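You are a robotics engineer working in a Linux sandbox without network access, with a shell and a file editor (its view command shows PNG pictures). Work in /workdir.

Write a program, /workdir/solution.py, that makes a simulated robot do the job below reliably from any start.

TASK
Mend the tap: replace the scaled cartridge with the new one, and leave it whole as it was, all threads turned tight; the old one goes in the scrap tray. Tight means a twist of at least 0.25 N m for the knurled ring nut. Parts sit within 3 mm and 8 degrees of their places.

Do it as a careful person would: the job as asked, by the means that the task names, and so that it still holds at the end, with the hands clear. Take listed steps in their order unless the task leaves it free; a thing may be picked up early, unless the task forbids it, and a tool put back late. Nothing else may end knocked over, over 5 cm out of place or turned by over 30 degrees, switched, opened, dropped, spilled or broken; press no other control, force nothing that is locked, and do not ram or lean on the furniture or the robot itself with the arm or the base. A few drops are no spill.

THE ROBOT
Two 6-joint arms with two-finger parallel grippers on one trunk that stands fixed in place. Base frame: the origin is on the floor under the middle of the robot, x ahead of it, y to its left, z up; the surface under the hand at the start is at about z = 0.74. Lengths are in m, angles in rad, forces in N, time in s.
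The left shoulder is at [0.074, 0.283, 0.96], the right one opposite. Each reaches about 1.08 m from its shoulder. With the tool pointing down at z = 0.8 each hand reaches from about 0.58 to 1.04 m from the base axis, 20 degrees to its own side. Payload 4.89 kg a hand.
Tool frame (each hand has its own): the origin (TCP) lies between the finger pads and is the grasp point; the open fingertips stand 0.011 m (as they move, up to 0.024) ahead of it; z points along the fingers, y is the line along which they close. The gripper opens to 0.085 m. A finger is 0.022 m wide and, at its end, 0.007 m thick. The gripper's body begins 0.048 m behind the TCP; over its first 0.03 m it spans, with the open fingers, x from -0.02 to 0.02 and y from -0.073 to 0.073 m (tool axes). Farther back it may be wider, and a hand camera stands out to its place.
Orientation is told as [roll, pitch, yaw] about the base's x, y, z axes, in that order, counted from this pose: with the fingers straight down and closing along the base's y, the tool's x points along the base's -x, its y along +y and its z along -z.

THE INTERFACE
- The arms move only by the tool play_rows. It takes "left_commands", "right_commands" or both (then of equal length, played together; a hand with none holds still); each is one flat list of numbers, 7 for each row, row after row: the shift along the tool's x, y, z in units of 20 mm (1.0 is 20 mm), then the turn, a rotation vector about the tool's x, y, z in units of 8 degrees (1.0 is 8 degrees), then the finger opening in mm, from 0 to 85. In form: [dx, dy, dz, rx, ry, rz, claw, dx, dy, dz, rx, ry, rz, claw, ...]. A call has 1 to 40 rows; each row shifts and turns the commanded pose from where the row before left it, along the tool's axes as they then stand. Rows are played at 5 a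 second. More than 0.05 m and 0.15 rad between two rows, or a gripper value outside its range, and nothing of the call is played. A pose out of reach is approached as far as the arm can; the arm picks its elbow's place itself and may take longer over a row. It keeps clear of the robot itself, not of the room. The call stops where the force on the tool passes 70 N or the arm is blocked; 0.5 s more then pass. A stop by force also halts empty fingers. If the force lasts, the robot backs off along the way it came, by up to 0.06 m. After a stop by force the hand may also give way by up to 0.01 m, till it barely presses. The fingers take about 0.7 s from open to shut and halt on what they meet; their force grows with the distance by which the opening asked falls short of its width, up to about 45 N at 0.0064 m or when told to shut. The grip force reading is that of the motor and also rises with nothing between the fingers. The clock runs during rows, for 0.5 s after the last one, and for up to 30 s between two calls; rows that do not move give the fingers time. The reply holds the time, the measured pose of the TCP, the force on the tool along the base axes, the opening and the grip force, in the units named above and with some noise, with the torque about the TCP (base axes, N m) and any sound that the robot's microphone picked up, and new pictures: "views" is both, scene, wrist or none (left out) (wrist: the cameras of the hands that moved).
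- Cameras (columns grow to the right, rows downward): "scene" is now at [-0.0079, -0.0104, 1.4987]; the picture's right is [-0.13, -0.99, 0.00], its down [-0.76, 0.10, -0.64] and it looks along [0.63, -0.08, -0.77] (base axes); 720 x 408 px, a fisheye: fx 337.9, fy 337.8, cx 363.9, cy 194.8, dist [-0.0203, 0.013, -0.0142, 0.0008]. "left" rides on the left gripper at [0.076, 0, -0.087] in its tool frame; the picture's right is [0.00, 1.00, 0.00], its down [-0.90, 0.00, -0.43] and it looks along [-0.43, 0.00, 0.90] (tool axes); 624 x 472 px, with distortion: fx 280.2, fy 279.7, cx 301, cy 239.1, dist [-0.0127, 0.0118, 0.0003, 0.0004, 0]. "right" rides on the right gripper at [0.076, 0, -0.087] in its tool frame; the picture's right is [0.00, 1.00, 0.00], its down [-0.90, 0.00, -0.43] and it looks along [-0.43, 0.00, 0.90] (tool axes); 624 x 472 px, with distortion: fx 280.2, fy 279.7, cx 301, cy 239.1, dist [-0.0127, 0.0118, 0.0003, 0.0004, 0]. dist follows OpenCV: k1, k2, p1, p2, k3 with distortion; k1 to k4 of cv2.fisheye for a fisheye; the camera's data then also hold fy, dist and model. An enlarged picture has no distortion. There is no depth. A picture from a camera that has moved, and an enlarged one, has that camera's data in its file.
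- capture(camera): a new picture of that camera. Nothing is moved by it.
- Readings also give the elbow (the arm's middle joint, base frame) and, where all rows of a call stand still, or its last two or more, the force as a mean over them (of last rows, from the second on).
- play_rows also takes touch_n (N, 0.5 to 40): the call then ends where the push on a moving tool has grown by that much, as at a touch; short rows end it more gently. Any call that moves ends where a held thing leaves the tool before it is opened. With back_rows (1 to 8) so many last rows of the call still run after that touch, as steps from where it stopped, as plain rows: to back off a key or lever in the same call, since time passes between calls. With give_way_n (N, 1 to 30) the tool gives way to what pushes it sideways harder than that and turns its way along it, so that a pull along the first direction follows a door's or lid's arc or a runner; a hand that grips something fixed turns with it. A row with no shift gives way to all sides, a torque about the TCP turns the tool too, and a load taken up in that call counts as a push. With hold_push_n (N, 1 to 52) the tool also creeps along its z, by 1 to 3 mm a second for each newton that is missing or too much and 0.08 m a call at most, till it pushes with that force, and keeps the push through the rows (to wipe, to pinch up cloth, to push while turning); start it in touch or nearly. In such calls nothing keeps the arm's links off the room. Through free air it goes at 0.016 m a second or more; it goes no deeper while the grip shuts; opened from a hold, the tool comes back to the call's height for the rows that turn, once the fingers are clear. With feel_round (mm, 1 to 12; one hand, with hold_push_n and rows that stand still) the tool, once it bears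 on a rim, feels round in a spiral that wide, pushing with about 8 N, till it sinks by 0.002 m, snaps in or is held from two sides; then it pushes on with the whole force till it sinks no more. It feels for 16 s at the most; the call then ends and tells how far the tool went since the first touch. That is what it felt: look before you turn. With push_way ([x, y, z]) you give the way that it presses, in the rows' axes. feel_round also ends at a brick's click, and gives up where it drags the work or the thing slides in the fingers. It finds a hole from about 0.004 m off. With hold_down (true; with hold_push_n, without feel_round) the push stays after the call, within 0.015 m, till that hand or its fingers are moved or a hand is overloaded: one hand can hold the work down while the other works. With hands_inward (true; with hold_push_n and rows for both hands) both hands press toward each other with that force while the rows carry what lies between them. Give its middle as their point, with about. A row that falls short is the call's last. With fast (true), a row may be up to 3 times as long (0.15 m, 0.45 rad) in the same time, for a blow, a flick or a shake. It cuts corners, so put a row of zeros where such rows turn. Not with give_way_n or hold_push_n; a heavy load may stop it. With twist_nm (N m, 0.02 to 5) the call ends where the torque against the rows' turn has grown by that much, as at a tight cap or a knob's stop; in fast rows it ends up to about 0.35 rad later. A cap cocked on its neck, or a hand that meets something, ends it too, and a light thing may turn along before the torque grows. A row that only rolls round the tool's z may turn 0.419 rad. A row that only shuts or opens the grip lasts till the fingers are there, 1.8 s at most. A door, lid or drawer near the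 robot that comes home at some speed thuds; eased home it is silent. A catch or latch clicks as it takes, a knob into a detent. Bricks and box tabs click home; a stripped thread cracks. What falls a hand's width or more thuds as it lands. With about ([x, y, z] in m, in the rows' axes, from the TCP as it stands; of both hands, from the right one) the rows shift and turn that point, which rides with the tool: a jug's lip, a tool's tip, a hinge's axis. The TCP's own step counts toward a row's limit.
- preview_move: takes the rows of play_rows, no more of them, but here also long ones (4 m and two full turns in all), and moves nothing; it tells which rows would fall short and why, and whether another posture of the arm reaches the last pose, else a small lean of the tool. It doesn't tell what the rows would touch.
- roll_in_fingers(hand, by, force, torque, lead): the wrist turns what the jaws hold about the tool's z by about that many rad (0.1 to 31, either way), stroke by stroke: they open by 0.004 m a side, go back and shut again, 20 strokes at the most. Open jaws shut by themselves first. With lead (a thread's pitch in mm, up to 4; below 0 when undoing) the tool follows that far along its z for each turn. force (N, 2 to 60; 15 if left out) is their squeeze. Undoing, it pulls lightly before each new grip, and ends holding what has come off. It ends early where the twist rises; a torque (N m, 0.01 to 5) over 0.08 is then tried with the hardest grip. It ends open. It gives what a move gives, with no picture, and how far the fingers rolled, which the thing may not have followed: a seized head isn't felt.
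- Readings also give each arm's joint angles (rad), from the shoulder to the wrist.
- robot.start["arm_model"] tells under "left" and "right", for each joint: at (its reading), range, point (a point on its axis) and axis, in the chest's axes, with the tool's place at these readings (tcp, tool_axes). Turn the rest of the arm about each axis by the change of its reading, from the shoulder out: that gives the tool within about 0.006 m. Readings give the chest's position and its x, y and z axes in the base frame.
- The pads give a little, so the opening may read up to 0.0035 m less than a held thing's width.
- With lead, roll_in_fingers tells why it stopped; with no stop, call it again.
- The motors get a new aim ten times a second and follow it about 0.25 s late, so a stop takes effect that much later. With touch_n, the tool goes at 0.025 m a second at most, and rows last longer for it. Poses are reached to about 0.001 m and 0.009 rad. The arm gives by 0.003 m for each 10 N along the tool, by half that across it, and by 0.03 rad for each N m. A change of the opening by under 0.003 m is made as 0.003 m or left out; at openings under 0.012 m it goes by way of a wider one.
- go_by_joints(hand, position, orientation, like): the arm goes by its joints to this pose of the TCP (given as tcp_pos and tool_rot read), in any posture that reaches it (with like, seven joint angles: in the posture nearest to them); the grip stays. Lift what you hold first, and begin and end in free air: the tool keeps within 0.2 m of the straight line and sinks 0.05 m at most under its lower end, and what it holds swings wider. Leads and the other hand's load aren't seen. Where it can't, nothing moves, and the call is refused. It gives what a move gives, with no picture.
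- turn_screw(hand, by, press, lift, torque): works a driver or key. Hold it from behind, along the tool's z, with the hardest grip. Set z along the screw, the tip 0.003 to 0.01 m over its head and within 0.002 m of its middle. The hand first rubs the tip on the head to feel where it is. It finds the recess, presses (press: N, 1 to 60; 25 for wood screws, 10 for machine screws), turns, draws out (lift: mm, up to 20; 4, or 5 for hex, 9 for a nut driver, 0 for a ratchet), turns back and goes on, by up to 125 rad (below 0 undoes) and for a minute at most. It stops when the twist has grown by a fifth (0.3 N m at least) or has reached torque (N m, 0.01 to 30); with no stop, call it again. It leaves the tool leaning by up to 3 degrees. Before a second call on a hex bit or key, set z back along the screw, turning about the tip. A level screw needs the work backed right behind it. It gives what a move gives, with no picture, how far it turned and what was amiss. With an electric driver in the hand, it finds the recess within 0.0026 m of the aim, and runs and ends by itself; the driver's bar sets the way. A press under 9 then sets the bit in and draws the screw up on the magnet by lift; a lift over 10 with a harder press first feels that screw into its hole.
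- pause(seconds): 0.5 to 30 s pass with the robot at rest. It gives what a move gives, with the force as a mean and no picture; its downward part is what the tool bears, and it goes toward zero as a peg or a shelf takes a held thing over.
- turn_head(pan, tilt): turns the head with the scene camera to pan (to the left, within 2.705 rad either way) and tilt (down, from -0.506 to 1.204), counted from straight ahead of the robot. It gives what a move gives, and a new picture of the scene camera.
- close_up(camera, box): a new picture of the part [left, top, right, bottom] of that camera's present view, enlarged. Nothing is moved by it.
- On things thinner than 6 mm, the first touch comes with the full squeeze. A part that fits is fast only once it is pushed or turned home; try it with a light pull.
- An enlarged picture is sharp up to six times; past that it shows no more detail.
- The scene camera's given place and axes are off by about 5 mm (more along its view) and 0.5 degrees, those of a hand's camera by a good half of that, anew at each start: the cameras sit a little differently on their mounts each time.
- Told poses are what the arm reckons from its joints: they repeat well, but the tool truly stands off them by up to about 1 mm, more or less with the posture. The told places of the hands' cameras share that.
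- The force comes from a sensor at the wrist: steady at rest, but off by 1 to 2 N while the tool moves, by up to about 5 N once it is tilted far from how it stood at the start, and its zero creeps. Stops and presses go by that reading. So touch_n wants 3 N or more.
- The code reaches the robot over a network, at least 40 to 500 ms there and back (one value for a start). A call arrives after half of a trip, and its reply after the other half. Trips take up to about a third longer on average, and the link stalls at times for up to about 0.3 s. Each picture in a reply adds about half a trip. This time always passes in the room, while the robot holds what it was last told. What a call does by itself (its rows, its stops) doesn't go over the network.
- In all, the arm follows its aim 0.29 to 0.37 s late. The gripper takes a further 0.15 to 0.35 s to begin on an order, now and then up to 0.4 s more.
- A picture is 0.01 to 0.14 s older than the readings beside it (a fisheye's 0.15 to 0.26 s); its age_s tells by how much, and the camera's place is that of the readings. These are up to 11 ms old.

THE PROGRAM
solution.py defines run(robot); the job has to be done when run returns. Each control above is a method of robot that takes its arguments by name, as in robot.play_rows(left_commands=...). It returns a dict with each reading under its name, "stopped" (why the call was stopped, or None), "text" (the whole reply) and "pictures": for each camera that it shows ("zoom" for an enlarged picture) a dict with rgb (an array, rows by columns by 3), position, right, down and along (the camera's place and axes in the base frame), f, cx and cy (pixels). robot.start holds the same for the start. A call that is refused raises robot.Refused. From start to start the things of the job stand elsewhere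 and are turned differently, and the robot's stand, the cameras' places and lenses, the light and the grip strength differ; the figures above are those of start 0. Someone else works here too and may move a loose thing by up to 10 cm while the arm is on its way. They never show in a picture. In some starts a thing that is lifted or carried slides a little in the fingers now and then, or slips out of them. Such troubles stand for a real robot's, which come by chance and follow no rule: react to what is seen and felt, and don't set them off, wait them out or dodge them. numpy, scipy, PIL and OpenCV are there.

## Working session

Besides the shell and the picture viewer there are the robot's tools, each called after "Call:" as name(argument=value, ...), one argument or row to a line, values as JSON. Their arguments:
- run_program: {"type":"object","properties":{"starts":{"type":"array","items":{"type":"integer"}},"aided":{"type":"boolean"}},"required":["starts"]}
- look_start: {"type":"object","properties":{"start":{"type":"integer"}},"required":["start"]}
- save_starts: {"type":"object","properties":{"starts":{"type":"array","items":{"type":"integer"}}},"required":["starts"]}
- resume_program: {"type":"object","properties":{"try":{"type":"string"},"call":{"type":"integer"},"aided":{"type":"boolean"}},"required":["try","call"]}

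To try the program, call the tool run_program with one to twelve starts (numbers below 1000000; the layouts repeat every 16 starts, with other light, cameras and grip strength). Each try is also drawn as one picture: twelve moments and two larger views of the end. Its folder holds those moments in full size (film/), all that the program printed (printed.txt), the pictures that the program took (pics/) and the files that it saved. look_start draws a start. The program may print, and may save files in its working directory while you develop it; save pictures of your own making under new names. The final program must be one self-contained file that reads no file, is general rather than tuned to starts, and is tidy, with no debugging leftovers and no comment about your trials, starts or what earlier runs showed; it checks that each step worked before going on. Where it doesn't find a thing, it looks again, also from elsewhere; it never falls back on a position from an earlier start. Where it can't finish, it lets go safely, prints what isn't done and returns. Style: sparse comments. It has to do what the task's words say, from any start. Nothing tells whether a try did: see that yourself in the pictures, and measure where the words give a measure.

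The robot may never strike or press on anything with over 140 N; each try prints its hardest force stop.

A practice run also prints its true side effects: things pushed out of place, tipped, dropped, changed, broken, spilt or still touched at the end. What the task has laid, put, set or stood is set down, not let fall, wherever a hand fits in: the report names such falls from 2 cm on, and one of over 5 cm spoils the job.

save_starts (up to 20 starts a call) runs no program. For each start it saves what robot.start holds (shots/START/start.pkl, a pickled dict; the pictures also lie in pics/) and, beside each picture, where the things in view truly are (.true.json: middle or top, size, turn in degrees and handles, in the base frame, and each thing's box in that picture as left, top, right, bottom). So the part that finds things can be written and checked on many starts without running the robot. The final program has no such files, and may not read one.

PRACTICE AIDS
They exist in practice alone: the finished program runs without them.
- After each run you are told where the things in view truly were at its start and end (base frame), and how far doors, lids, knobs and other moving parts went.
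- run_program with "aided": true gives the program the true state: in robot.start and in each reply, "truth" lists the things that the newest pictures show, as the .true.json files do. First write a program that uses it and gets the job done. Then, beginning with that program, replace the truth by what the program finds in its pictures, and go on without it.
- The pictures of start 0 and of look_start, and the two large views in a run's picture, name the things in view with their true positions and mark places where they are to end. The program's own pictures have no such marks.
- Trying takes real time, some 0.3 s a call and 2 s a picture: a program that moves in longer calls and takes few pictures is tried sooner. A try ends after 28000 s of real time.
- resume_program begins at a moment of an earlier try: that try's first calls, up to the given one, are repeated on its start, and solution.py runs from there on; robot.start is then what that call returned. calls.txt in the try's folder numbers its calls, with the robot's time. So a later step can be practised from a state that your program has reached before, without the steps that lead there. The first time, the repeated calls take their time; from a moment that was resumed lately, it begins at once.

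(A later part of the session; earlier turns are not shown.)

```bash
cd /workdir && wc -l dev/src/*.py dev/harness.py && cat dev/build.sh && cat dev/src/1_geometry.py dev/src/3_arm.py
```

```text
  195 dev/src/1_geometry.py
  150 dev/src/2_vision.py
  159 dev/src/3_arm.py
  357 dev/src/4_bench.py
  461 dev/src/5_job.py
   95 dev/harness.py
 1417 total
#!/bin/bash
# build.sh [hook file]: program + logging harness;  build.sh final: the program alone
cd /workdir
if [ "$1" = final ]; then cat dev/src/[1-9]*.py > solution.py; else cat dev/src/[1-9]*.py $1 dev/harness.py > solution.py; fi
python -c "import solution"
"""Replaces the cartridge of a mixer tap: lever, dome, ring nut and cartridge come off, and go back in reverse order."""
import copy
from contextlib import suppress
from functools import cached_property
from itertools import product

import cv2
import numpy as np
from scipy import ndimage
from scipy.spatial import cKDTree
from scipy.spatial.distance import cdist
from scipy.spatial.transform import Rotation

MM = 0.001
DEG = np.pi / 180
UP = np.array([0.0, 0.0, 1.0])
TABLE = 0.74
norm = np.linalg.norm


class Setback(Exception):
    """A step did not work out."""


# Geometry

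def turn(x=0.0, y=0.0, z=0.0):
    return cv2.Rodrigues(np.array([x, y, z], float))[0]


def wrap(angle):
    return (angle + np.pi) % (2 * np.pi) - np.pi


def heading(way):
    return np.arctan2(way[1], way[0])


def fan(limit, step):
    """Angles to both sides of zero, the smallest first; limit and step in degrees."""
    return np.array([a * DEG for a in sorted(range(-limit, limit + 1, step), key=abs) if a > -180])


class Pose:
    def __init__(self, p=(0, 0, 0), R=np.eye(3)):
        self.p, self.R = np.array(p, float), R

    def __mul__(self, other):
        return Pose(self(other.p), self.R @ other.R)

    def __call__(self, points):
        return np.asarray(points) @ self.R.T + self.p

    def __add__(self, shift):
        return Pose(self.p + shift, self.R)

    def screwed(self, rise=0.0, angle=0.0):
        return self * Pose(rise * UP, turn(z=angle))

    @property
    def inv(self):
        return Pose(-self.p @ self.R, self.R.T)

    @property
    def rotvec(self):
        return Rotation.from_matrix(self.R).as_rotvec()

    @property
    def tilt(self):
        return np.arccos(np.clip(self.R[2, 2], -1, 1))

    @property
    def lean(self):
        side = np.array([-self.R[1, 2], self.R[0, 2], 0])
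        return side / (norm(side) + 1e-12) * self.tilt

    @property
    def yaw(self):
        return np.arctan2(self.R[1, 0] - self.R[0, 1], self.R[0, 0] + self.R[1, 1])


def standing(place, z, yaw):
    return Pose([place[0], place[1], z], turn(z=yaw))


class Shape:
    """A solid of tubes and boxes, given in mm, and the edges by which it shows in a picture."""

    def __init__(self, tubes=(), boxes=(), rims=(), walls=(), lines=(), step=2.0):
        self.tubes = np.reshape(tubes, (-1, 4)) * MM
        self.boxes = np.reshape([np.hstack(box) for box in boxes], (-1, 7)) * ([MM] * 3 + [MM / 2] * 3 + [DEG])
        self.walls, self.step = np.reshape(walls, (-1, 3)) * MM, step * MM
        edges = [self.line(*np.multiply(ends, MM)) for corners in lines for ends in zip(corners, corners[1:])]
        for r, z, *middle in rims:
            a = np.linspace(0, 2 * np.pi, max(16, int(2 * np.pi * r / step)), endpoint=False)
            out = np.c_[np.cos(a), np.sin(a), 0 * a]
            edges.append(np.c_[(r * out + [*(middle or (0, 0)), z]) * MM, np.cross(UP, out)])
        self.edges = np.vstack(edges)

    def line(self, a, b):
        n = max(2, int(norm(b - a) / self.step))
        return np.c_[a + np.outer((np.arange(n) + 0.5) / n, b - a), np.tile((b - a) / norm(b - a), (n, 1))]

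    @property
    def points(self):
        return self.edges[::5, :3]

    def topped(self, other, z):
        both = copy.copy(self)
        both.tubes = np.vstack([self.tubes, other.tubes * [0, 1, 1, 1] + [0, 0, z, z]])
        both.boxes = np.vstack([self.boxes, other.boxes + [0, 0, z, 0, 0, 0, 0]])
        both.walls = np.vstack([self.walls, other.walls + [0, z, z]])
        edges = np.vstack([self.edges, other.edges + [0, 0, z, 0, 0, 0]])
        both.edges = edges[both.distance(edges[:, :3]) > -MM]
        return both

    def beyond(self, P):
        """For each tube and box, how far the points lie beyond its faces."""
        x, y, z = np.moveaxis(P, -1, 0).astype(np.float32, order='C')
        r = np.sqrt(x * x + y * y)
        for r0, r1, z0, z1 in self.tubes.tolist():
            yield np.array([np.maximum((r0 or -1) - r, r - r1), np.maximum(z0 - z, z - z1)])
        for x0, y0, z0, dx, dy, dz, slope in np.float32(self.boxes):
            c, s, u, w = np.cos(slope), np.sin(slope), x - x0, z - z0
            yield np.array([abs(c * u + s * w) - dx, abs(y - y0) - dy, abs(c * w - s * u) - dz])

    def distance(self, P):
        return np.min([norm(np.maximum(g, 0), axis=0) + np.minimum(g.max(0), 0) for g in self.beyond(P)], 0)

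    def hides(self, P, eye):
        rays = (eye - P) / norm(eye - P, axis=1)[:, None]
        reach = np.arange(1, 30) ** 1.3 * self.step / 2
        return np.min([g.max(0) for g in self.beyond(P + reach[:, None, None] * rays)], (0, 1)) < -0.2 * self.step

    def outline(self, pose, eye, most=2000):
        """Points on the edges that show from the eye, and the edges' directions there."""
        eye, edges = pose.inv(eye), [self.edges]
        for (r, z0, z1), side in product(self.walls, (-1, 1)):
            if norm(eye[:2]) > 1.3 * r:
                out = r * turn(z=heading(eye) + side * np.arccos(r / norm(eye[:2])))[:, 0]
                edges.append(self.line(out + z0 * UP, out + z1 * UP))
        edges = np.vstack(edges)
        P, T = np.hsplit(edges[::len(edges) // most + 1], 2)
        seen = ~self.hides(P, eye) & (norm(np.cross(T, eye - P), axis=1) > 0.3 * norm(eye - P, axis=1))
        return pose(P[seen]), T[seen] @ pose.R.T


def rectangle(x0, x1, y, z):
    return [(x0, y, z), (x1, y, z), (x1, -y, z), (x0, -y, z), (x0, y, z)]


def mirrored(*lines):
    return [[(x, side * y, z) for x, y, z in line] for line in lines for side in (-1, 1)]


def pan(x, y, z, corner):
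    boxes, lines = [((0, 0, 2), (2 * x, 2 * y, 4), 0)], []
    for s in (-1, 1):
        boxes += [((s * (x - 1), 0, z / 2), (2, 2 * y, z), 0), ((0, s * (y - 1), z / 2), (2 * x, 2, z), 0)]
        lines += [[(s * x, corner - y, z), (s * x, y - corner, z)], [(corner - x, s * y, z), (x - corner, s * y, z)]]
    return Shape(boxes=boxes, lines=lines, step=4)


# Each shape stands on its origin; x runs along the spout, the lever's arm or the cartridge's lug.
TAP = Shape(
    tubes=[(0, 32, 25, 29), (0, 27.5, 25, 100), (18, 27.5, 100, 112), (18, 21, 112, 125)],
    boxes=[((10, 0, 12.5), (150, 160, 25), 0), ((65, 0, 83), (92, 28, 16), 8)],
    rims=[(32, 27), (27.5, 112)], walls=[(27.5, 30, 112)],
    lines=[rectangle(-65, 85, 80, 25), rectangle(-65, 85, 80, 0)], step=3)
LEVER = Shape(
    tubes=[(0, 23.5, 1, 21), (0, 21.8, 0, 23), (0, 13, 23, 25.6)], boxes=[((53, 0, 23.7), (67, 20.6, 6), 8)],
    rims=[(22.4, 0), (23.4, 1.2), (23.5, 21.4), (21.7, 23.4)] + 3 * [(2.52, 26.6, 5.3, 4.03), (2.52, 26.6, 5.3, -4.03)],
    walls=[(23.6, 1, 21)], lines=[rectangle(-4.8, 4.8, 4.8, 0)]
    + mirrored(*[[(23, 10.1, z), (x, 10.1, z + 8.8), (x, 0, z + 8.8)] for x, z in ((86.4, 16.3), (84.6, 21.9))]))
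DOME = Shape(
    tubes=[(25.5, 27.5, 0, 29), (23.5, 26, 29, 32), (20, 24, 32, 34.5), (13.4, 21, 34.5, 36.5)],
    rims=[(27.5, 0), (25.5, 0), (27.5, 29.1), (13.5, 37.1)], walls=[(27.5, 0, 29)])
NUT = Shape(
    tubes=[(21.2, 24, 0, 24), (12.8, 23, 22, 25.4)],
    rims=[(24.1, 0.4), (21.8, 0), (24.3, 24), (22.9, 25.6), (12.8, 25.6), (12.8, 21.7)], walls=[(24.4, 1, 24)])
CARTRIDGE = Shape(
    tubes=[(0, 17.5, 0, 36.4), (0, 12.3, 36, 45.6)], boxes=[((0, 0, 55), (8.6, 8.6, 18), 0), ((19, 0, 26), (3, 6.8, 16), 0)],
    rims=[(17.3, 0.7), (16.9, 36.4), (12.5, 36.4), (12.5, 45.2)], walls=[(17.5, 1, 36), (12.5, 37, 45)],
    lines=[rectangle(-4.3, 4.3, 4.3, 63.6), rectangle(-4.5, 4.5, 4.5, 46)]
    + mirrored([(4.4, 4.4, 46), (4.4, 4.4, 64)], [(-4.4, 4.4, 46), (-4.4, 4.4, 64)], [(17.3, 3.4, 18), (17.3, 3.4, 34)],
               [(20.3, 0, 34), (20.3, 3.4, 34), (20.3, 3.4, 18), (20.3, 0, 18)]), step=1.5)
DISH = pan(55, 55, 11, 10)
TRAY = pan(70, 60, 27, 12)
LEAFLET = Shape(
    boxes=[((0, 0, 1), (194, 420, 2), 0), ((18, 0, 133), (8, 420, 305), 30.2), ((-38, 0, 70), (90, 256, 140), 0)],
    lines=mirrored([(96, 210, 2), (-97, 210, 2), (-97, 0, 2)], [(96, 210, 2), (-57, 210, 265), (-57, 0, 265)]), step=10)
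FINGERS = Shape(
    boxes=[((0, 0, 63), (40, 146, 30), 0)],
    lines=mirrored([(11, 42.8, -8), (11, 42.8, 24)], [(-8, 42.8, -11), (8, 42.8, -11)], [(-11, 44, -8), (-11, 44, 25)],
                   [(-9.5, 43.8, -10.2), (-9.5, 48.8, -10.2)]), step=1)


# Arms. A hand's pose has its origin at the TCP, z toward the wrist and the camera on the side of -x.

FLIP = np.array([-1.0, 1.0, -1.0])
CAMERA = Pose([-0.076, 0, 0.087], np.diag(FLIP) @ turn(y=-25.5 * DEG) @ turn(z=90 * DEG))
OPEN = 0.085


def fingertip(opening):
    """How far the fingertips stand ahead of the TCP."""
    return np.sqrt(0.0575 ** 2 - (0.037 - (OPEN - opening) / 2) ** 2) - 0.033


def hand_spheres(opening):
    y, z = opening / 2 / MM, -fingertip(opening) / MM
    finger = [(-7, y + 4, z + 4, 4), (7, y + 4, z + 4, 4), (-6, y + 6, z + 18, 6), (6, y + 6, z + 18, 6),
              (0, y + 11, z + 42, 13), (0, 32 + y / 2, 55, 20), (0, 38, 85, 24)]
    body = [(0, 0, 80, 32), (0, 0, 115, 40), (0, 0, 155, 42), (0, 0, 195, 44), (-50, 0, 125, 24), (-82, 0, 99, 33)]
    return np.vstack([finger, np.multiply(finger, [1, -1, 1, 1]), body]) * MM


class Arm:
    def __init__(self, robot, name):
        self.robot, self.name, self.side = robot, name, 1 if name == 'left' else -1
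        self.base = np.array([0.06, 0.42 * self.side, 0.96])
        self.rest = Pose([0.69, 0.41 * self.side, 1.2], turn(z=-65 * DEG * self.side) @ turn(y=-15 * DEG))
        lens = robot.start['pictures'][name]
        self.f, self.middle, self.size = lens['f'], np.array([lens['cx'], lens['cy']]), lens['rgb'].shape[1::-1]
        self.correction, self.snapped = Pose(), False
        self.read(robot.start)
        self.aim, self.claw = self.pose, OPEN
        self.load = self.held = None

    def read(self, reply):
        self.reply = reply
        R = Rotation.from_euler('xyz', reply[self.name + '_tool_rot']).as_matrix()
        self.pose = Pose(reply[self.name + '_tcp_pos'], R)
        self.push, self.twist = reply[self.name + '_wrist_force'][2], reply[self.name + '_moment'][2]
        self.opening = reply[self.name + '_opening']
        self.snapped |= 'snap' in str(reply.get('heard'))

    def posture(self, pose):
        """The arm's plane (out, left, up), the axis of the second wrist joint and the roll of the last one."""
        reach = pose(0.242 * UP) - self.base
        plane = turn(z=heading(reach) + self.side * np.arcsin(min(1, 0.134 / norm(reach[:2])))).T
        x, y, _ = plane[1] @ pose.R
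        return plane, pose.R @ [y, -x, 0], np.arctan2(x, y)

    def links(self, pose):
        """The arm as spheres (x, y, z, radius), or None where the pose is out of reach."""
        (_, left, _), axis, roll = self.posture(pose)
        wrist, inward = pose(0.242 * UP), -0.134 * self.side * left
        end = wrist - 0.1 * axis / norm(axis) - inward
        span = norm(end - self.base)
        if not 0.2 < span < 0.811 or abs(roll) > 2.95 or norm(axis) < 0.35:
            return None
        way, along = (end - self.base) / span, (span ** 2 + 0.425 ** 2 - 0.392 ** 2) / (2 * span)
        elbow = self.base + along * way + np.sqrt(0.425 ** 2 - along ** 2) * np.cross(way, left)
        runs = ((self.base + inward, elbow + inward, 9, 0.052), (elbow + inward, elbow, 3, 0.068),
                (elbow, end, 9, 0.043), (end, end + inward, 3, 0.06), (wrist, wrist, 1, 0.06))
        return np.vstack([np.linspace([*a, radius], [*b, radius], n) for a, b, n, radius in runs])

    def spheres(self, pose, opening=None):
        links = self.links(pose)
        if links is None:
            return None
        hand = hand_spheres(self.opening if self.load else self.claw if opening is None else opening)
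        if self.load:
            hand = np.vstack([hand, np.pad(self.held(self.load.shape.points[::2]), ((0, 0), (0, 1)))])
        return np.vstack([links, np.c_[pose(hand[:, :3]), hand[:, 3]]])

    def line(self, a, b, step):
        """Poses on the straight way from a to b, turning the way round that the wrist allows."""
        ends = []
        for pose in (a, b):
            plane, _, roll = self.posture(pose)
            wound = heading(plane[0]) + roll
            ends.append(np.r_[pose.p, pose.lean[:2], wound + wrap(pose.yaw - wound)])
        change = ends[1] - ends[0]
        n = int(max(norm(change[:3]) / step, (norm(change[3:5]) + abs(change[5])) / 0.145)) + 1
        return [Pose(v[:3], turn(*v[3:5]) @ turn(z=v[5])) for v in np.linspace(*ends, n + 1)[1:]]

    def play(self, poses, **options):
        """Plays the poses as rows; tells whether a touch or twist that was asked for ended them."""
        while poses:
            rows, done = [], 40
            for pose in poses[:done]:
                step, self.aim = self.aim.inv * pose, pose
                rows += [*step.p * FLIP / 0.02, *step.rotvec * FLIP / (8 * DEG), self.claw / MM]
            self.read(self.robot.play_rows(**{self.name + '_commands': np.round(rows, 6).tolist()}, **options))
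            stopped = self.reply['stopped']
            if stopped or 'hold_push_n' in options:
                self.aim = self.pose
            if self.load and self.opening < self.claw + 1.2 * MM:
                part, self.load = self.load, None
                part.pose = self.pose * self.held
                raise Setback(f'the {part.name} slipped out of the fingers')
            if stopped and 'left the tool' in stopped:  # also said of a thing that the fingertips only pressed on
                done = np.argmin([norm(pose(CAMERA.p) - self.pose(CAMERA.p)) for pose in poses[:done]])
            elif stopped and ('asked' in stopped or 'feel_round' in options):
                return True
            elif stopped:
                raise Setback(f'the {self.name} arm was stopped: {stopped}')
            poses = poses[done:]
        return False

    def glide(self, goal, step=0.02, **options):
        return self.play(self.line(self.aim, goal, step), **options)

    def follow(self, poses):
        """Moves through free air and makes sure of arriving."""
        goal = poses[-1]
        self.play(poses)
        for tolerance in (0.6 * MM, 2 * MM, 3 * MM):
            miss = goal.inv * self.pose
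            if norm(miss.p) < tolerance and norm(miss.rotvec) < 0.005 + 10 * tolerance:
                return
            self.aim = self.pose if norm(miss.rotvec) > 0.008 else Pose(self.pose.p, self.aim.R)
            self.glide(goal)
        self.aim = self.pose
        raise Setback(f'the {self.name} arm fell short of its goal')

    def roll(self, angle, rise=0.0, step=0.41, **options):
        shares = np.linspace(0, 1, int(abs(angle) / step) + 2)[1:]
        return self.play([self.aim.screwed(k * rise, k * angle) for k in shares], **options)

    def press(self, force, lowest):
        """Presses down with the force, or until the TCP is that low."""
        for _ in range(4):
            if self.push < force - 3 and self.pose.p[2] > lowest:
                self.glide(self.aim + (self.push - force) / 2300 * UP, 0.0025)

    def ease(self):
        self.glide(self.aim + (self.pose.p[2] - self.aim.p[2]) * UP, 0.01)

    def grip(self, opening):
        self.claw = min(opening, OPEN)
        self.play([self.aim])

    def look(self, points, margin):
        """An enlarged picture that holds the points, with a margin round them."""
        Q = (self.pose * CAMERA).inv(points)
        depth = np.maximum(Q[:, 2:], 0.03)
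        low, high = ((Q[:, :2] - margin) / depth).min(0), ((Q[:, :2] + margin) / depth).max(0)
        low = np.clip(self.middle + self.f * low, 0, np.subtract(self.size, 100))
        high = np.clip(self.middle + self.f * high, low + 100, self.size)
        reply = self.robot.close_up(camera=self.name, box=[int(v) for v in (*low, *high)])
        return View(reply['pictures']['zoom'], self.correction)

    def calibrate(self):
        """Finds how the camera sits on its mount from where it sees the open fingers."""
        view = self.look(self.pose(FINGERS.points), 0.015)
        hand = Pose(self.pose.p, (view.camera * CAMERA.inv).R)
        score, seen = search([view], FINGERS, [hand], (0.008, 0.008, 0.012), MM,
                             [0.005] * 3 + [0.001, 0.001, 0.005], view.camera.R)
        if score > 0.4:
            self.correction = view.camera.inv * hand * seen.inv * view.camera
        return score > 0.4
```

```bash
cd /workdir && cat dev/src/5_job.py
```

```text
# The repair

THREAD = 0.002 / (2 * np.pi)  # the nut's travel for each radian
STROKE = 300 * DEG
TIGHT = 0.45  # N m, with a margin over the 0.25 that are asked


class Repair(Bench):

    # Taking hold

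    def grips(self, part):
        """Ways to take the part from above: the hand's pose, the width between the fingers and a cost."""
        pose, width = part.pose, part.width
        if part in self.stack:
            frames = [(pose.screwed(part.hold), 0)]
        elif abs(pose.tilt - 90 * DEG) > 45 * DEG:
            top = Pose(part.hold * UP) if pose.tilt < 90 * DEG else Pose((part.height - 0.025) * UP, turn(x=np.pi))
            turns = [a for a in fan(180, 30) if not part.keyed or abs(np.sin(a)) < 0.6]
            frames = [((pose * top).screwed(angle=a), 6 * abs(np.sin(a)) * part.keyed) for a in turns]
        else:
            middle = pose((0.013 if part is self.lever else 0.01) * UP) + 0.008 * UP
            yaw, width = (heading(pose.R[:, 0]), part.height) if part is self.lever else (heading(pose.R[:, 2]), width)
            frames = [(Pose(middle, turn(z=yaw + a)), 3 * a) for a in (0, np.pi)]
        leans = fan(0 if part in self.stack else 45, 15)
        return [(frame * Pose(0.005 * abs(lean) * UP, turn(y=lean)), width, cost + 25 * abs(lean))
                for frame, cost in frames for lean in leans]

    @staticmethod
    def delivers(arm, held, goals):
        return held.tilt < 12 * DEG and (not goals or any(arm.links(goal * held.inv) is not None for goal in goals))

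    def choose_grip(self, part, goals, arms):
        grips, options = self.grips(part), []
        for arm, spare in product(arms, (0.02, 0.008)):
            hands = [hand for hand, _, _ in grips]
            cramps = sum(self.cramp(self.gaps(arm, poses, grips[0][1] + spare, part, rolls=()))
                         for poses in (hands, [self.before(hand) for hand in hands]))
            for (hand, width, cost), cramp in zip(grips, cramps):
                cost += cramp + 8 * (spare < 0.02) + 12 * (not self.delivers(arm, hand.inv * part.pose, goals))
                cost += 0.5 * abs(arm.posture(hand)[2]) + 20 * norm((hand.p - arm.base)[:2])
                options.append((cost, arm, hand, width, spare))
        cost, *choice = min(options, key=lambda option: option[0])
        if np.isinf(cost):
            raise Setback(f'no hand can get at the {part.name}')
        return choice

    @staticmethod
    def before(hand):
        """Where the hand stands before it goes straight to this pose, and after it has left it."""
        return hand.screwed(np.clip(OVER_TAP - hand.p[2], 0.028, 0.067))

    def pick(self, part, goals):
        if part in self.stack:
            part.pose = self.seat(part)
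        arm, hand, width, spare = self.choose_grip(part, goals, self.arms)
        arm.claw = width + spare
        self.locate(arm, part, hand.yaw)
        arm, hand, width, spare = self.choose_grip(part, goals, [arm])
        arm.claw = width + spare
        self.travel(arm, self.before(hand))
        if arm.glide(hand, 0.005, touch_n=6):
            raise Setback(f'the fingers met something on their way to the {part.name}')
        fitted = self.on_tap(part)
        arm.grip(0 if fitted else width - 0.005)
        if abs(arm.opening - width) > 0.0036:
            raise Setback(f'the fingers missed the {part.name}')
        if fitted:
            self.hold_down(self.other(arm))
            (self.unscrew if part is self.nut else self.pull_off)(arm, part)
        self.restack([p for p in self.stack if p is not part])
        arm.load, arm.held = part, hand.inv * part.pose
        arm.claw = width - 0.005
        self.let_up(self.other(arm))
        arm.glide(arm.aim + (self.before(hand).p[2] - arm.aim.p[2]) * UP, 0.012)
        return arm

    def hold_down(self, helper):
        """Presses the tap's base onto the table with shut fingers."""
        helper.claw = 0.0
        tips = [self.tap.pose.screwed(0.03, a) * Pose([-0.05, 0, 0], turn(y=-lean * DEG))
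                for a in fan(180, 15) for lean in (35, 45)]
        poses = [tip.screwed(fingertip(0) + 0.005, roll) for tip in tips for roll in fan(90, 45)]
        cramps = sum(self.cramp(self.gaps(helper, [pose.screwed(back) for pose in poses], rolls=fan(180, 30)))
                     for back in (0, 0.06))
        if np.isinf(cramps.min()):
            raise Setback('the other hand cannot get at the tap')
        pose = poses[cramps.argmin()]
        self.travel(helper, pose.screwed(0.06))
        if not (helper.glide(pose, 0.005, touch_n=6) or helper.glide(pose + -0.016 * UP, 0.003, touch_n=6)):
            raise Setback("the other hand did not meet the tap's base")
        helper.glide(helper.aim + -0.008 * UP, 0.003)

    def let_up(self, helper):
        if helper.claw == 0:
            helper.glide(helper.aim + 0.015 * UP)
            helper.glide(helper.aim.screwed(0.06), 0.03)
            self.withdraw(helper)

    def pull_off(self, arm, part):
        start = arm.aim
        arm.glide(start + 0.018 * UP, 0.0015)
        if arm.push < -7:
            arm.glide(start, 0.003)
            raise Setback(f'the {part.name} did not come off')
        if arm.opening < part.width - 0.005:
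            raise Setback(f'the fingers slid off the {part.name}')

    def regrip(self, arm, roll):
        """Takes the nut anew by its flats, with the wrist wound to about that roll; gives the idle push and twist."""
        arm.grip(self.nut.width + 0.014)
        arm.roll(np.round((roll - arm.posture(arm.aim)[2]) / (30 * DEG)) * 30 * DEG)
        idle = arm.push, arm.twist
        arm.grip(0)
        if abs(arm.opening - self.nut.width) > 0.0036:
            raise Setback('the fingers missed the ring nut')
        return idle

    def unscrew(self, arm, part):
        for _ in range(8):
            idle, _ = self.regrip(arm, -STROKE / 2)
            turned = arm.aim.screwed(THREAD * STROKE, STROKE)
            arm.roll(STROKE, THREAD * STROKE + 0.003)
            if arm.push > idle - 3 and not arm.glide(turned + 0.012 * UP, 0.002, touch_n=5):
                return
            arm.glide(turned)
        raise Setback(f'the {part.name} did not come off')

    def check_load(self, arm):
        """Looks at how the part sits in the fingers now."""
        part = arm.load
        view = arm.look((arm.pose * arm.held)(part.shape.points), 0.012)
        guesses = [arm.aim * Pose(R=turn(y=lean)) * arm.held for lean in fan(24, 4)]
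        spread = (0.005, 0.0005, 0.005, 0.005, 0.05, 0.05 if part is self.lever else 0.001)
        score, pose = search([view], part.shape, guesses, (0.014, 0, 0.018), MM, spread, arm.aim.R, keep=8)
        seen = Pose(arm.pose.p, arm.aim.R).inv * pose
        slid = arm.held.inv * seen
        if score > 0.22 and (norm(slid(part.middle) - part.middle) > 2.5 * MM or norm(slid.rotvec) > 3 * DEG):
            arm.held = seen

    def hand_over(self, giver):
        """Lets the other hand take a part by its top; gives the hand that has it afterwards."""
        taker, part = self.other(giver), giver.load
        self.check_load(giver)
        top, width = ([0.055, 0, 0.032], 0.022) if part is self.lever else (max(part.hold, 0.031) * UP, part.width)
        crossed = heading(giver.held.R[1]) * (part is not self.lever)
        options = []
        for spin, roll in product((0, np.pi), fan(180, 15)):
            grip = Pose(top, turn(z=crossed + spin))
            right = Pose([0.56, 0.02, 1.17], turn(z=45 * DEG) @ turn(y=-90 * DEG) @ turn(z=roll))
            give = right if giver.side < 0 else right * (giver.held * grip).inv
            take = give * giver.held * grip
            left = take if giver.side < 0 else give
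            if min(self.gaps(giver, [give, give.screwed(0.07)], rolls=()).min(),
                   self.gaps(taker, [take, take.screwed(0.07)], rolls=()).min()) > 0.01:
                a, b = giver.spheres(give), taker.spheres(take, width + 0.012)
                if (cdist(b[:, :3], a[:, :3]) - a[:, 3] - b[:, 3:]).min() > -0.002:
                    cost = 10 * abs(left.R[0, 2] - left.R[1, 2]) - 10 * left.R[2, 2]
                    options.append((cost + abs(giver.posture(give)[2]) + abs(taker.posture(take)[2]), give, take, grip))
        if not options:
            return giver
        _, give, take, grip = min(options, key=lambda option: option[0])
        self.visit(giver, give)
        taker.claw = width + 0.012
        self.travel(taker, take.screwed(0.07))
        self.check_load(giver)
        take = give * giver.held * grip
        taker.glide(take.screwed(0.07))
        if taker.glide(take, 0.005, touch_n=6):
            raise Setback('the hands met')
        taker.grip(width - 0.005)
        if abs(taker.opening - width) > 0.0036:
            raise Setback(f'the other hand missed the {part.name}')
        giver.load, taker.load, taker.held = None, part, grip.inv
        giver.grip(giver.opening + 0.012)
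        giver.glide(give.screwed(0.07))
        taker.glide(take.screwed(0.07))
        self.withdraw(giver)
        return taker

    # Putting down

    def lower(self, arm, goal):
        """Lowers the held part toward a pose until it touches; gives how far above that pose it stands."""
        hand = goal * arm.held.inv
        arm.follow(arm.line(arm.aim, hand + (arm.aim.p[2] - hand.p[2]) * UP, 0.02))
        touched = arm.glide(hand + -0.012 * UP, 0.003, touch_n=4)
        if not touched:
            raise Setback(f'the {arm.load.name} met nothing to stand on')
        return arm.pose.p[2] - hand.p[2]

    def release(self, arm):
        part, arm.load = arm.load, None
        part.pose = arm.pose * arm.held
        arm.grip(arm.opening + 0.016)
        arm.glide(self.before(arm.aim))

    def set_down(self, arm, goal):
        part = arm.load
        self.check_load(arm)
        if self.lower(arm, goal) > 0.007:
            raise Setback(f'something was in the way of the {part.name}')
        self.release(arm)
        part.pose = goal
        if not self.glance(arm, part):
            raise Setback(f'the {part.name} did not stay as it was put')

    def handy(self, arm):
        """For each place on the table, the share of its surroundings where this arm can take a thing from above."""
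        places = GRID[2::5, 2::5]
        poses = [standing(p, TABLE + 0.04, heading(p - arm.base)) for p in places.reshape(-1, 3)]
        free = [links is not None and (not self.leaflet.pose or min(self.leaflet.distance(links[:, :3]) - links[:, 3]) > 0.025)
                for links in map(arm.links, poses)]
        free = np.kron(np.reshape(free, places.shape[:2]), np.ones((5, 5))) * (self.from_clutter > 0.06)
        return ndimage.gaussian_filter(free, 0.05 / CELL) * free

    def choose_place(self, arm, places, costs):
        """The pose, at one of the places, in which the held part is best set down; upright where the grip allows it."""
        part, options = arm.load, []
        attitude = turn(z=self.tap.pose.yaw + arm.held.yaw * (not part.keyed)) if arm.held.tilt < 50 * DEG else part.pose.R
        for place, cost in zip(places, costs):
            goals = [part.resting(place, place[2], turn(z=a) @ attitude) for a in fan(180, 30)]
            cramps = sum(self.cramp(self.gaps(arm, [goal * arm.held.inv + rise * UP for goal in goals]))
                         for rise in (0.004, 0.07))
            options += zip(cost + 0.1 * cramps + 0.03 * np.arange(len(goals)), goals)
        cost, goal = min(options, key=lambda option: option[0], default=(np.inf, None))
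        if np.isinf(cost):
            raise Setback(f'there is no free place for the {part.name}')
        return goal

    def park(self, arm, takers=()):
        """Sets the held part down on a free place; takers: the arms of which one must get at it there."""
        self.withdraw(self.other(arm))
        handy = np.minimum(self.handy(arm), np.max([self.handy(taker) for taker in takers or [arm]], 0))
        room = np.min([thing.distance(GRID + 0.004 * UP) for thing in self.obstacles()], 0)
        merit = 2 + handy + 8 * np.minimum(room, 0.08) - 1.5 * norm((GRID - arm.aim.p)[..., :2], axis=2)
        places = peaks(merit * (handy > 0) * (room > 0.05), 0.1, 0.025, 25)
        goal = self.choose_place(arm, places, [-lookup(merit, place) for place in places])
        self.travel(arm, goal * arm.held.inv + 0.035 * UP)
        self.set_down(arm, goal)

    def take(self, part, goals):
        return next((arm for arm in self.arms if arm.load is part), None) or self.pick(part, goals)

    def fetch(self, part, goals=()):
        """Gets the part, by its top, into a hand that can bring it to one of the goals."""
        for _ in range(4):
            arm = self.take(part, goals)
            if self.delivers(arm, arm.held, goals) and norm(arm.held(part.middle)[:2]) < 0.012:
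                return arm
            if arm.held.tilt > 50 * DEG:
                arm = self.hand_over(arm)
            self.park(arm, [a for a in self.arms if self.delivers(a, Pose(-part.hold * UP), goals)])
        raise Setback(f'the {part.name} could not be taken the right way up')

    # The steps

    def take_off(self, part):
        self.park(self.fetch(part))

    def scrapped(self, part):
        return part in self.obstacles() and all(abs(self.tray.pose.inv(part.pose(part.middle))) < [0.056, 0.046, 0.036])

    def scrap(self, part):
        if self.scrapped(part):
            return
        spots = list(product((0, -0.018, 0.018, -0.036, 0.036), (0, -0.013, 0.013, -0.026, 0.026), [0.004]))
        places = self.tray.pose(spots)
        goals = [standing(place, TABLE + 0.074, a) for place in places for a in fan(180, 90)]
        arm = self.take(part, goals)
        if not self.delivers(arm, Pose(-part.hold * UP), goals):
            arm = self.fetch(part, goals)
        self.withdraw(self.other(arm))
        goal = self.choose_place(arm, places, 5 * norm(spots, axis=1))
        self.travel(arm, goal * arm.held.inv + 0.07 * UP)
        if not self.glance(arm, self.tray, 0.25):
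            raise Setback('the scrap tray is not where it was last seen')
        self.set_down(arm, goal)

    def proud(self, arm):
        """How far the held part stands above its seat."""
        return (arm.pose * arm.held).p[2] - self.seat(arm.load).p[2]

    def offer(self, arm, part):
        """Brings the held part over the tap and lowers it until it has started into its place."""
        rise = OVER_TAP - TABLE - part.seat - part.hold + 0.008
        spins = fan(0 if part.keyed else 180, 30)
        if part is self.nut:
            spins += heading(arm.posture(self.seat(part))[0][0]) + STROKE / 2 + arm.held.yaw - self.tap.pose.yaw
        hands = [self.seat(part).screwed(rise, spin) * arm.held.inv for spin in spins]
        spin = spins[np.argmin(self.cramp(self.gaps(arm, hands, rolls=())) + abs(spins - spins[0]))]
        for attempt in range(3):
            self.visit(arm, self.seat(part).screwed(rise, spin) * arm.held.inv)
            seen = self.tap_seen_by is arm and not attempt and self.glance(arm, self.tap)
            if not seen or norm(seen.p - self.tap.pose.p) > 0.004:
                self.measure_tap(arm)
                self.travel(arm, self.seat(part).screwed(rise, spin) * arm.held.inv)
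            self.check_load(arm)
            if arm.held.tilt > (4 if part is self.nut else 12) * DEG:
                break
            self.lower(arm, self.seat(part).screwed(angle=spin))
            if self.proud(arm) > 0.0125:
                arm.play([arm.aim] * 2, hold_push_n=12, feel_round=4)
            if self.proud(arm) < 0.0125:
                return
            arm.glide(arm.aim + (rise - self.proud(arm)) * UP)
        self.park(arm)
        raise Setback(f'the {part.name} did not go onto the tap')

    def push_home(self, arm, part):
        """Pushes the held part down; a cartridge is turned to and fro until its lug finds the slot."""
        start, home = arm.aim, self.seat(part).p[2]
        for a in fan(12, 3) if part is self.new else [0]:
            if a:
                arm.glide(start.screwed(angle=a))
            arm.press(22, home - arm.held.p[2] - 0.002)
            high = self.proud(arm)
            arm.ease()
            if high < 0.004:
                break

    def screw_on(self, arm, part):
        self.hold_down(self.other(arm))
        turned, arm.load, part.pose = 0.0, None, self.seat(part)
        for _ in range(9):
            before = arm.posture(arm.pose)[2]
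            angle = -min(STROKE, before + 160 * DEG)
            arm.press(6, part.pose.p[2] - arm.held.p[2] - 0.004)
            stopped = arm.roll(angle, THREAD * angle, 0.25 if turned - angle < 5.5 * np.pi else 0.1, twist_nm=0.2)
            turned += before - arm.posture(arm.pose)[2]
            arm.ease()
            if stopped and self.tighten(arm):
                break
            self.regrip(arm, STROKE / 2)
        else:
            raise Setback('the ring nut does not come tight')
        if turned < 5 * np.pi:
            raise Setback('the ring nut jammed on its thread')
        arm.load = part

    def tighten(self, arm):
        """Turns the nut on in small steps; tells whether the twist, taken over several readings, got high enough."""
        _, idle = self.regrip(arm, 0)
        twists = [0.0] * 4
        while np.mean(twists[-4:]) < TIGHT and len(twists) < 24:
            arm.roll(-1.5 * DEG)
            twists.append(arm.twist - idle)
        return np.mean(twists[-4:]) >= TIGHT

    def prove_seat(self, arm, part):
        """Presses on the part's top with the fingertips and checks that it is all the way down."""
        arm.claw = 0.0 if part.keyed else 0.03
        top = self.seat(part).p[2] + part.height + fingertip(arm.claw)
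        hand = standing(self.tap.pose.p, top, arm.aim.yaw)
        arm.glide(hand + 0.012 * UP)
        arm.grip(arm.claw)
        arm.glide(hand + -0.006 * UP, 0.003, touch_n=4)
        if part is not self.nut:
            arm.press(28, top - 0.004)
        for force in (42, 58) if part in (self.dome, self.lever) else ():
            if not arm.snapped:
                arm.press(force, top - 0.004)
        high = arm.pose.p[2] - top
        arm.glide(hand + max(0.006, OVER_TAP - top) * UP)
        arm.grip(0.07)
        part.pose = self.seat(part).screwed(max(high, 0))
        if abs(high) > 0.0027:
            raise Setback(f'the {part.name} is not seated')

    def fit(self, part):
        if part in self.stack:
            return
        goals = [self.seat(part).screwed(OVER_TAP - TABLE - part.seat - part.hold, a)
                 for a in fan(0 if part.keyed else 180, 90)]
        if not any(arm.load for arm in self.arms):
            arm = self.choose_grip(part, goals, self.arms)[0]
            if self.tap_seen_by is not arm and self.delivers(arm, Pose(-part.hold * UP), goals) and not self.on_tap(part):
                self.measure_tap(arm)
        arm = self.fetch(part, goals)
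        arm.snapped = False
        self.offer(arm, part)
        (self.screw_on if part is self.nut else self.push_home)(arm, part)
        self.release(arm)
        self.let_up(self.other(arm))
        self.prove_seat(arm, part)
        self.restack([*self.stack, part])
        self.measure_tap(arm)

    def back_out(self):
        """After a setback: frees the hands from whatever they touch, keeping hold only of a loose part."""
        for arm in sorted(self.arms, key=lambda arm: -arm.opening):
            if norm(arm.aim.p - arm.rest.p) > 2 * MM:
                if not arm.load and arm.opening > 0.01:
                    arm.ease()
                    arm.grip(arm.opening + 0.012)
                arm.glide(self.before(arm.aim))

    def look_over(self, _):
        self.robot.turn_head(pan=0, tilt=0.8)
        for arm in self.arms:
            arm.follow(arm.line(arm.aim, arm.rest, 0.045))
            for a in (40, -40):
                if arm.calibrate():
                    break
                arm.glide(arm.rest.screwed(angle=a * DEG))
            if abs(wrap(arm.aim.yaw - arm.rest.yaw)) > DEG:
                arm.glide(arm.rest)
        self.survey()

    def persist(self, step, part):
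        """Does a step; after a setback it takes stock and tries again."""
        for attempt in range(6):
            try:
                if attempt and part in self.parts:
                    self.back_out()
                    self.survey()
                    if part in self.obstacles():
                        self.seek(part)
                step(part)
                break
            except self.mishaps as setback:
                print(f'Setback: {setback}')
        else:
            return False
        with suppress(*self.mishaps):
            if part in self.parts:
                self.keep_track(part)
        return True

    def let_go(self):
        with suppress(*self.mishaps):
            self.back_out()
        for arm in self.arms:
            with suppress(*self.mishaps):
                if arm.load:
                    self.park(arm)
            with suppress(*self.mishaps):
                if arm.load:
                    arm.glide(arm.aim + (TABLE - arm.aim.p[2]) * UP, 0.005, touch_n=4)
                    self.release(arm)
                self.withdraw(arm)

    def steps(self):
        return [(self.look_over, self.tap), *product([self.take_off], (self.lever, self.dome, self.nut)),
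                (self.scrap, self.old), *product([self.fit], (self.new, self.nut, self.dome, self.lever))]

    def work(self):
        steps = self.steps()
        while steps and self.persist(*steps[0]):
            steps.pop(0)
        if not steps and not self.scrapped(self.old) and not self.persist(self.scrap, self.old):
            steps = [(self.scrap, self.old)]
        self.let_go()
        for step, part in steps:
            print(f"Not done: {step.__name__.replace('_', ' ')} the {part.name}")


def run(robot):
    Repair(robot).work()
```

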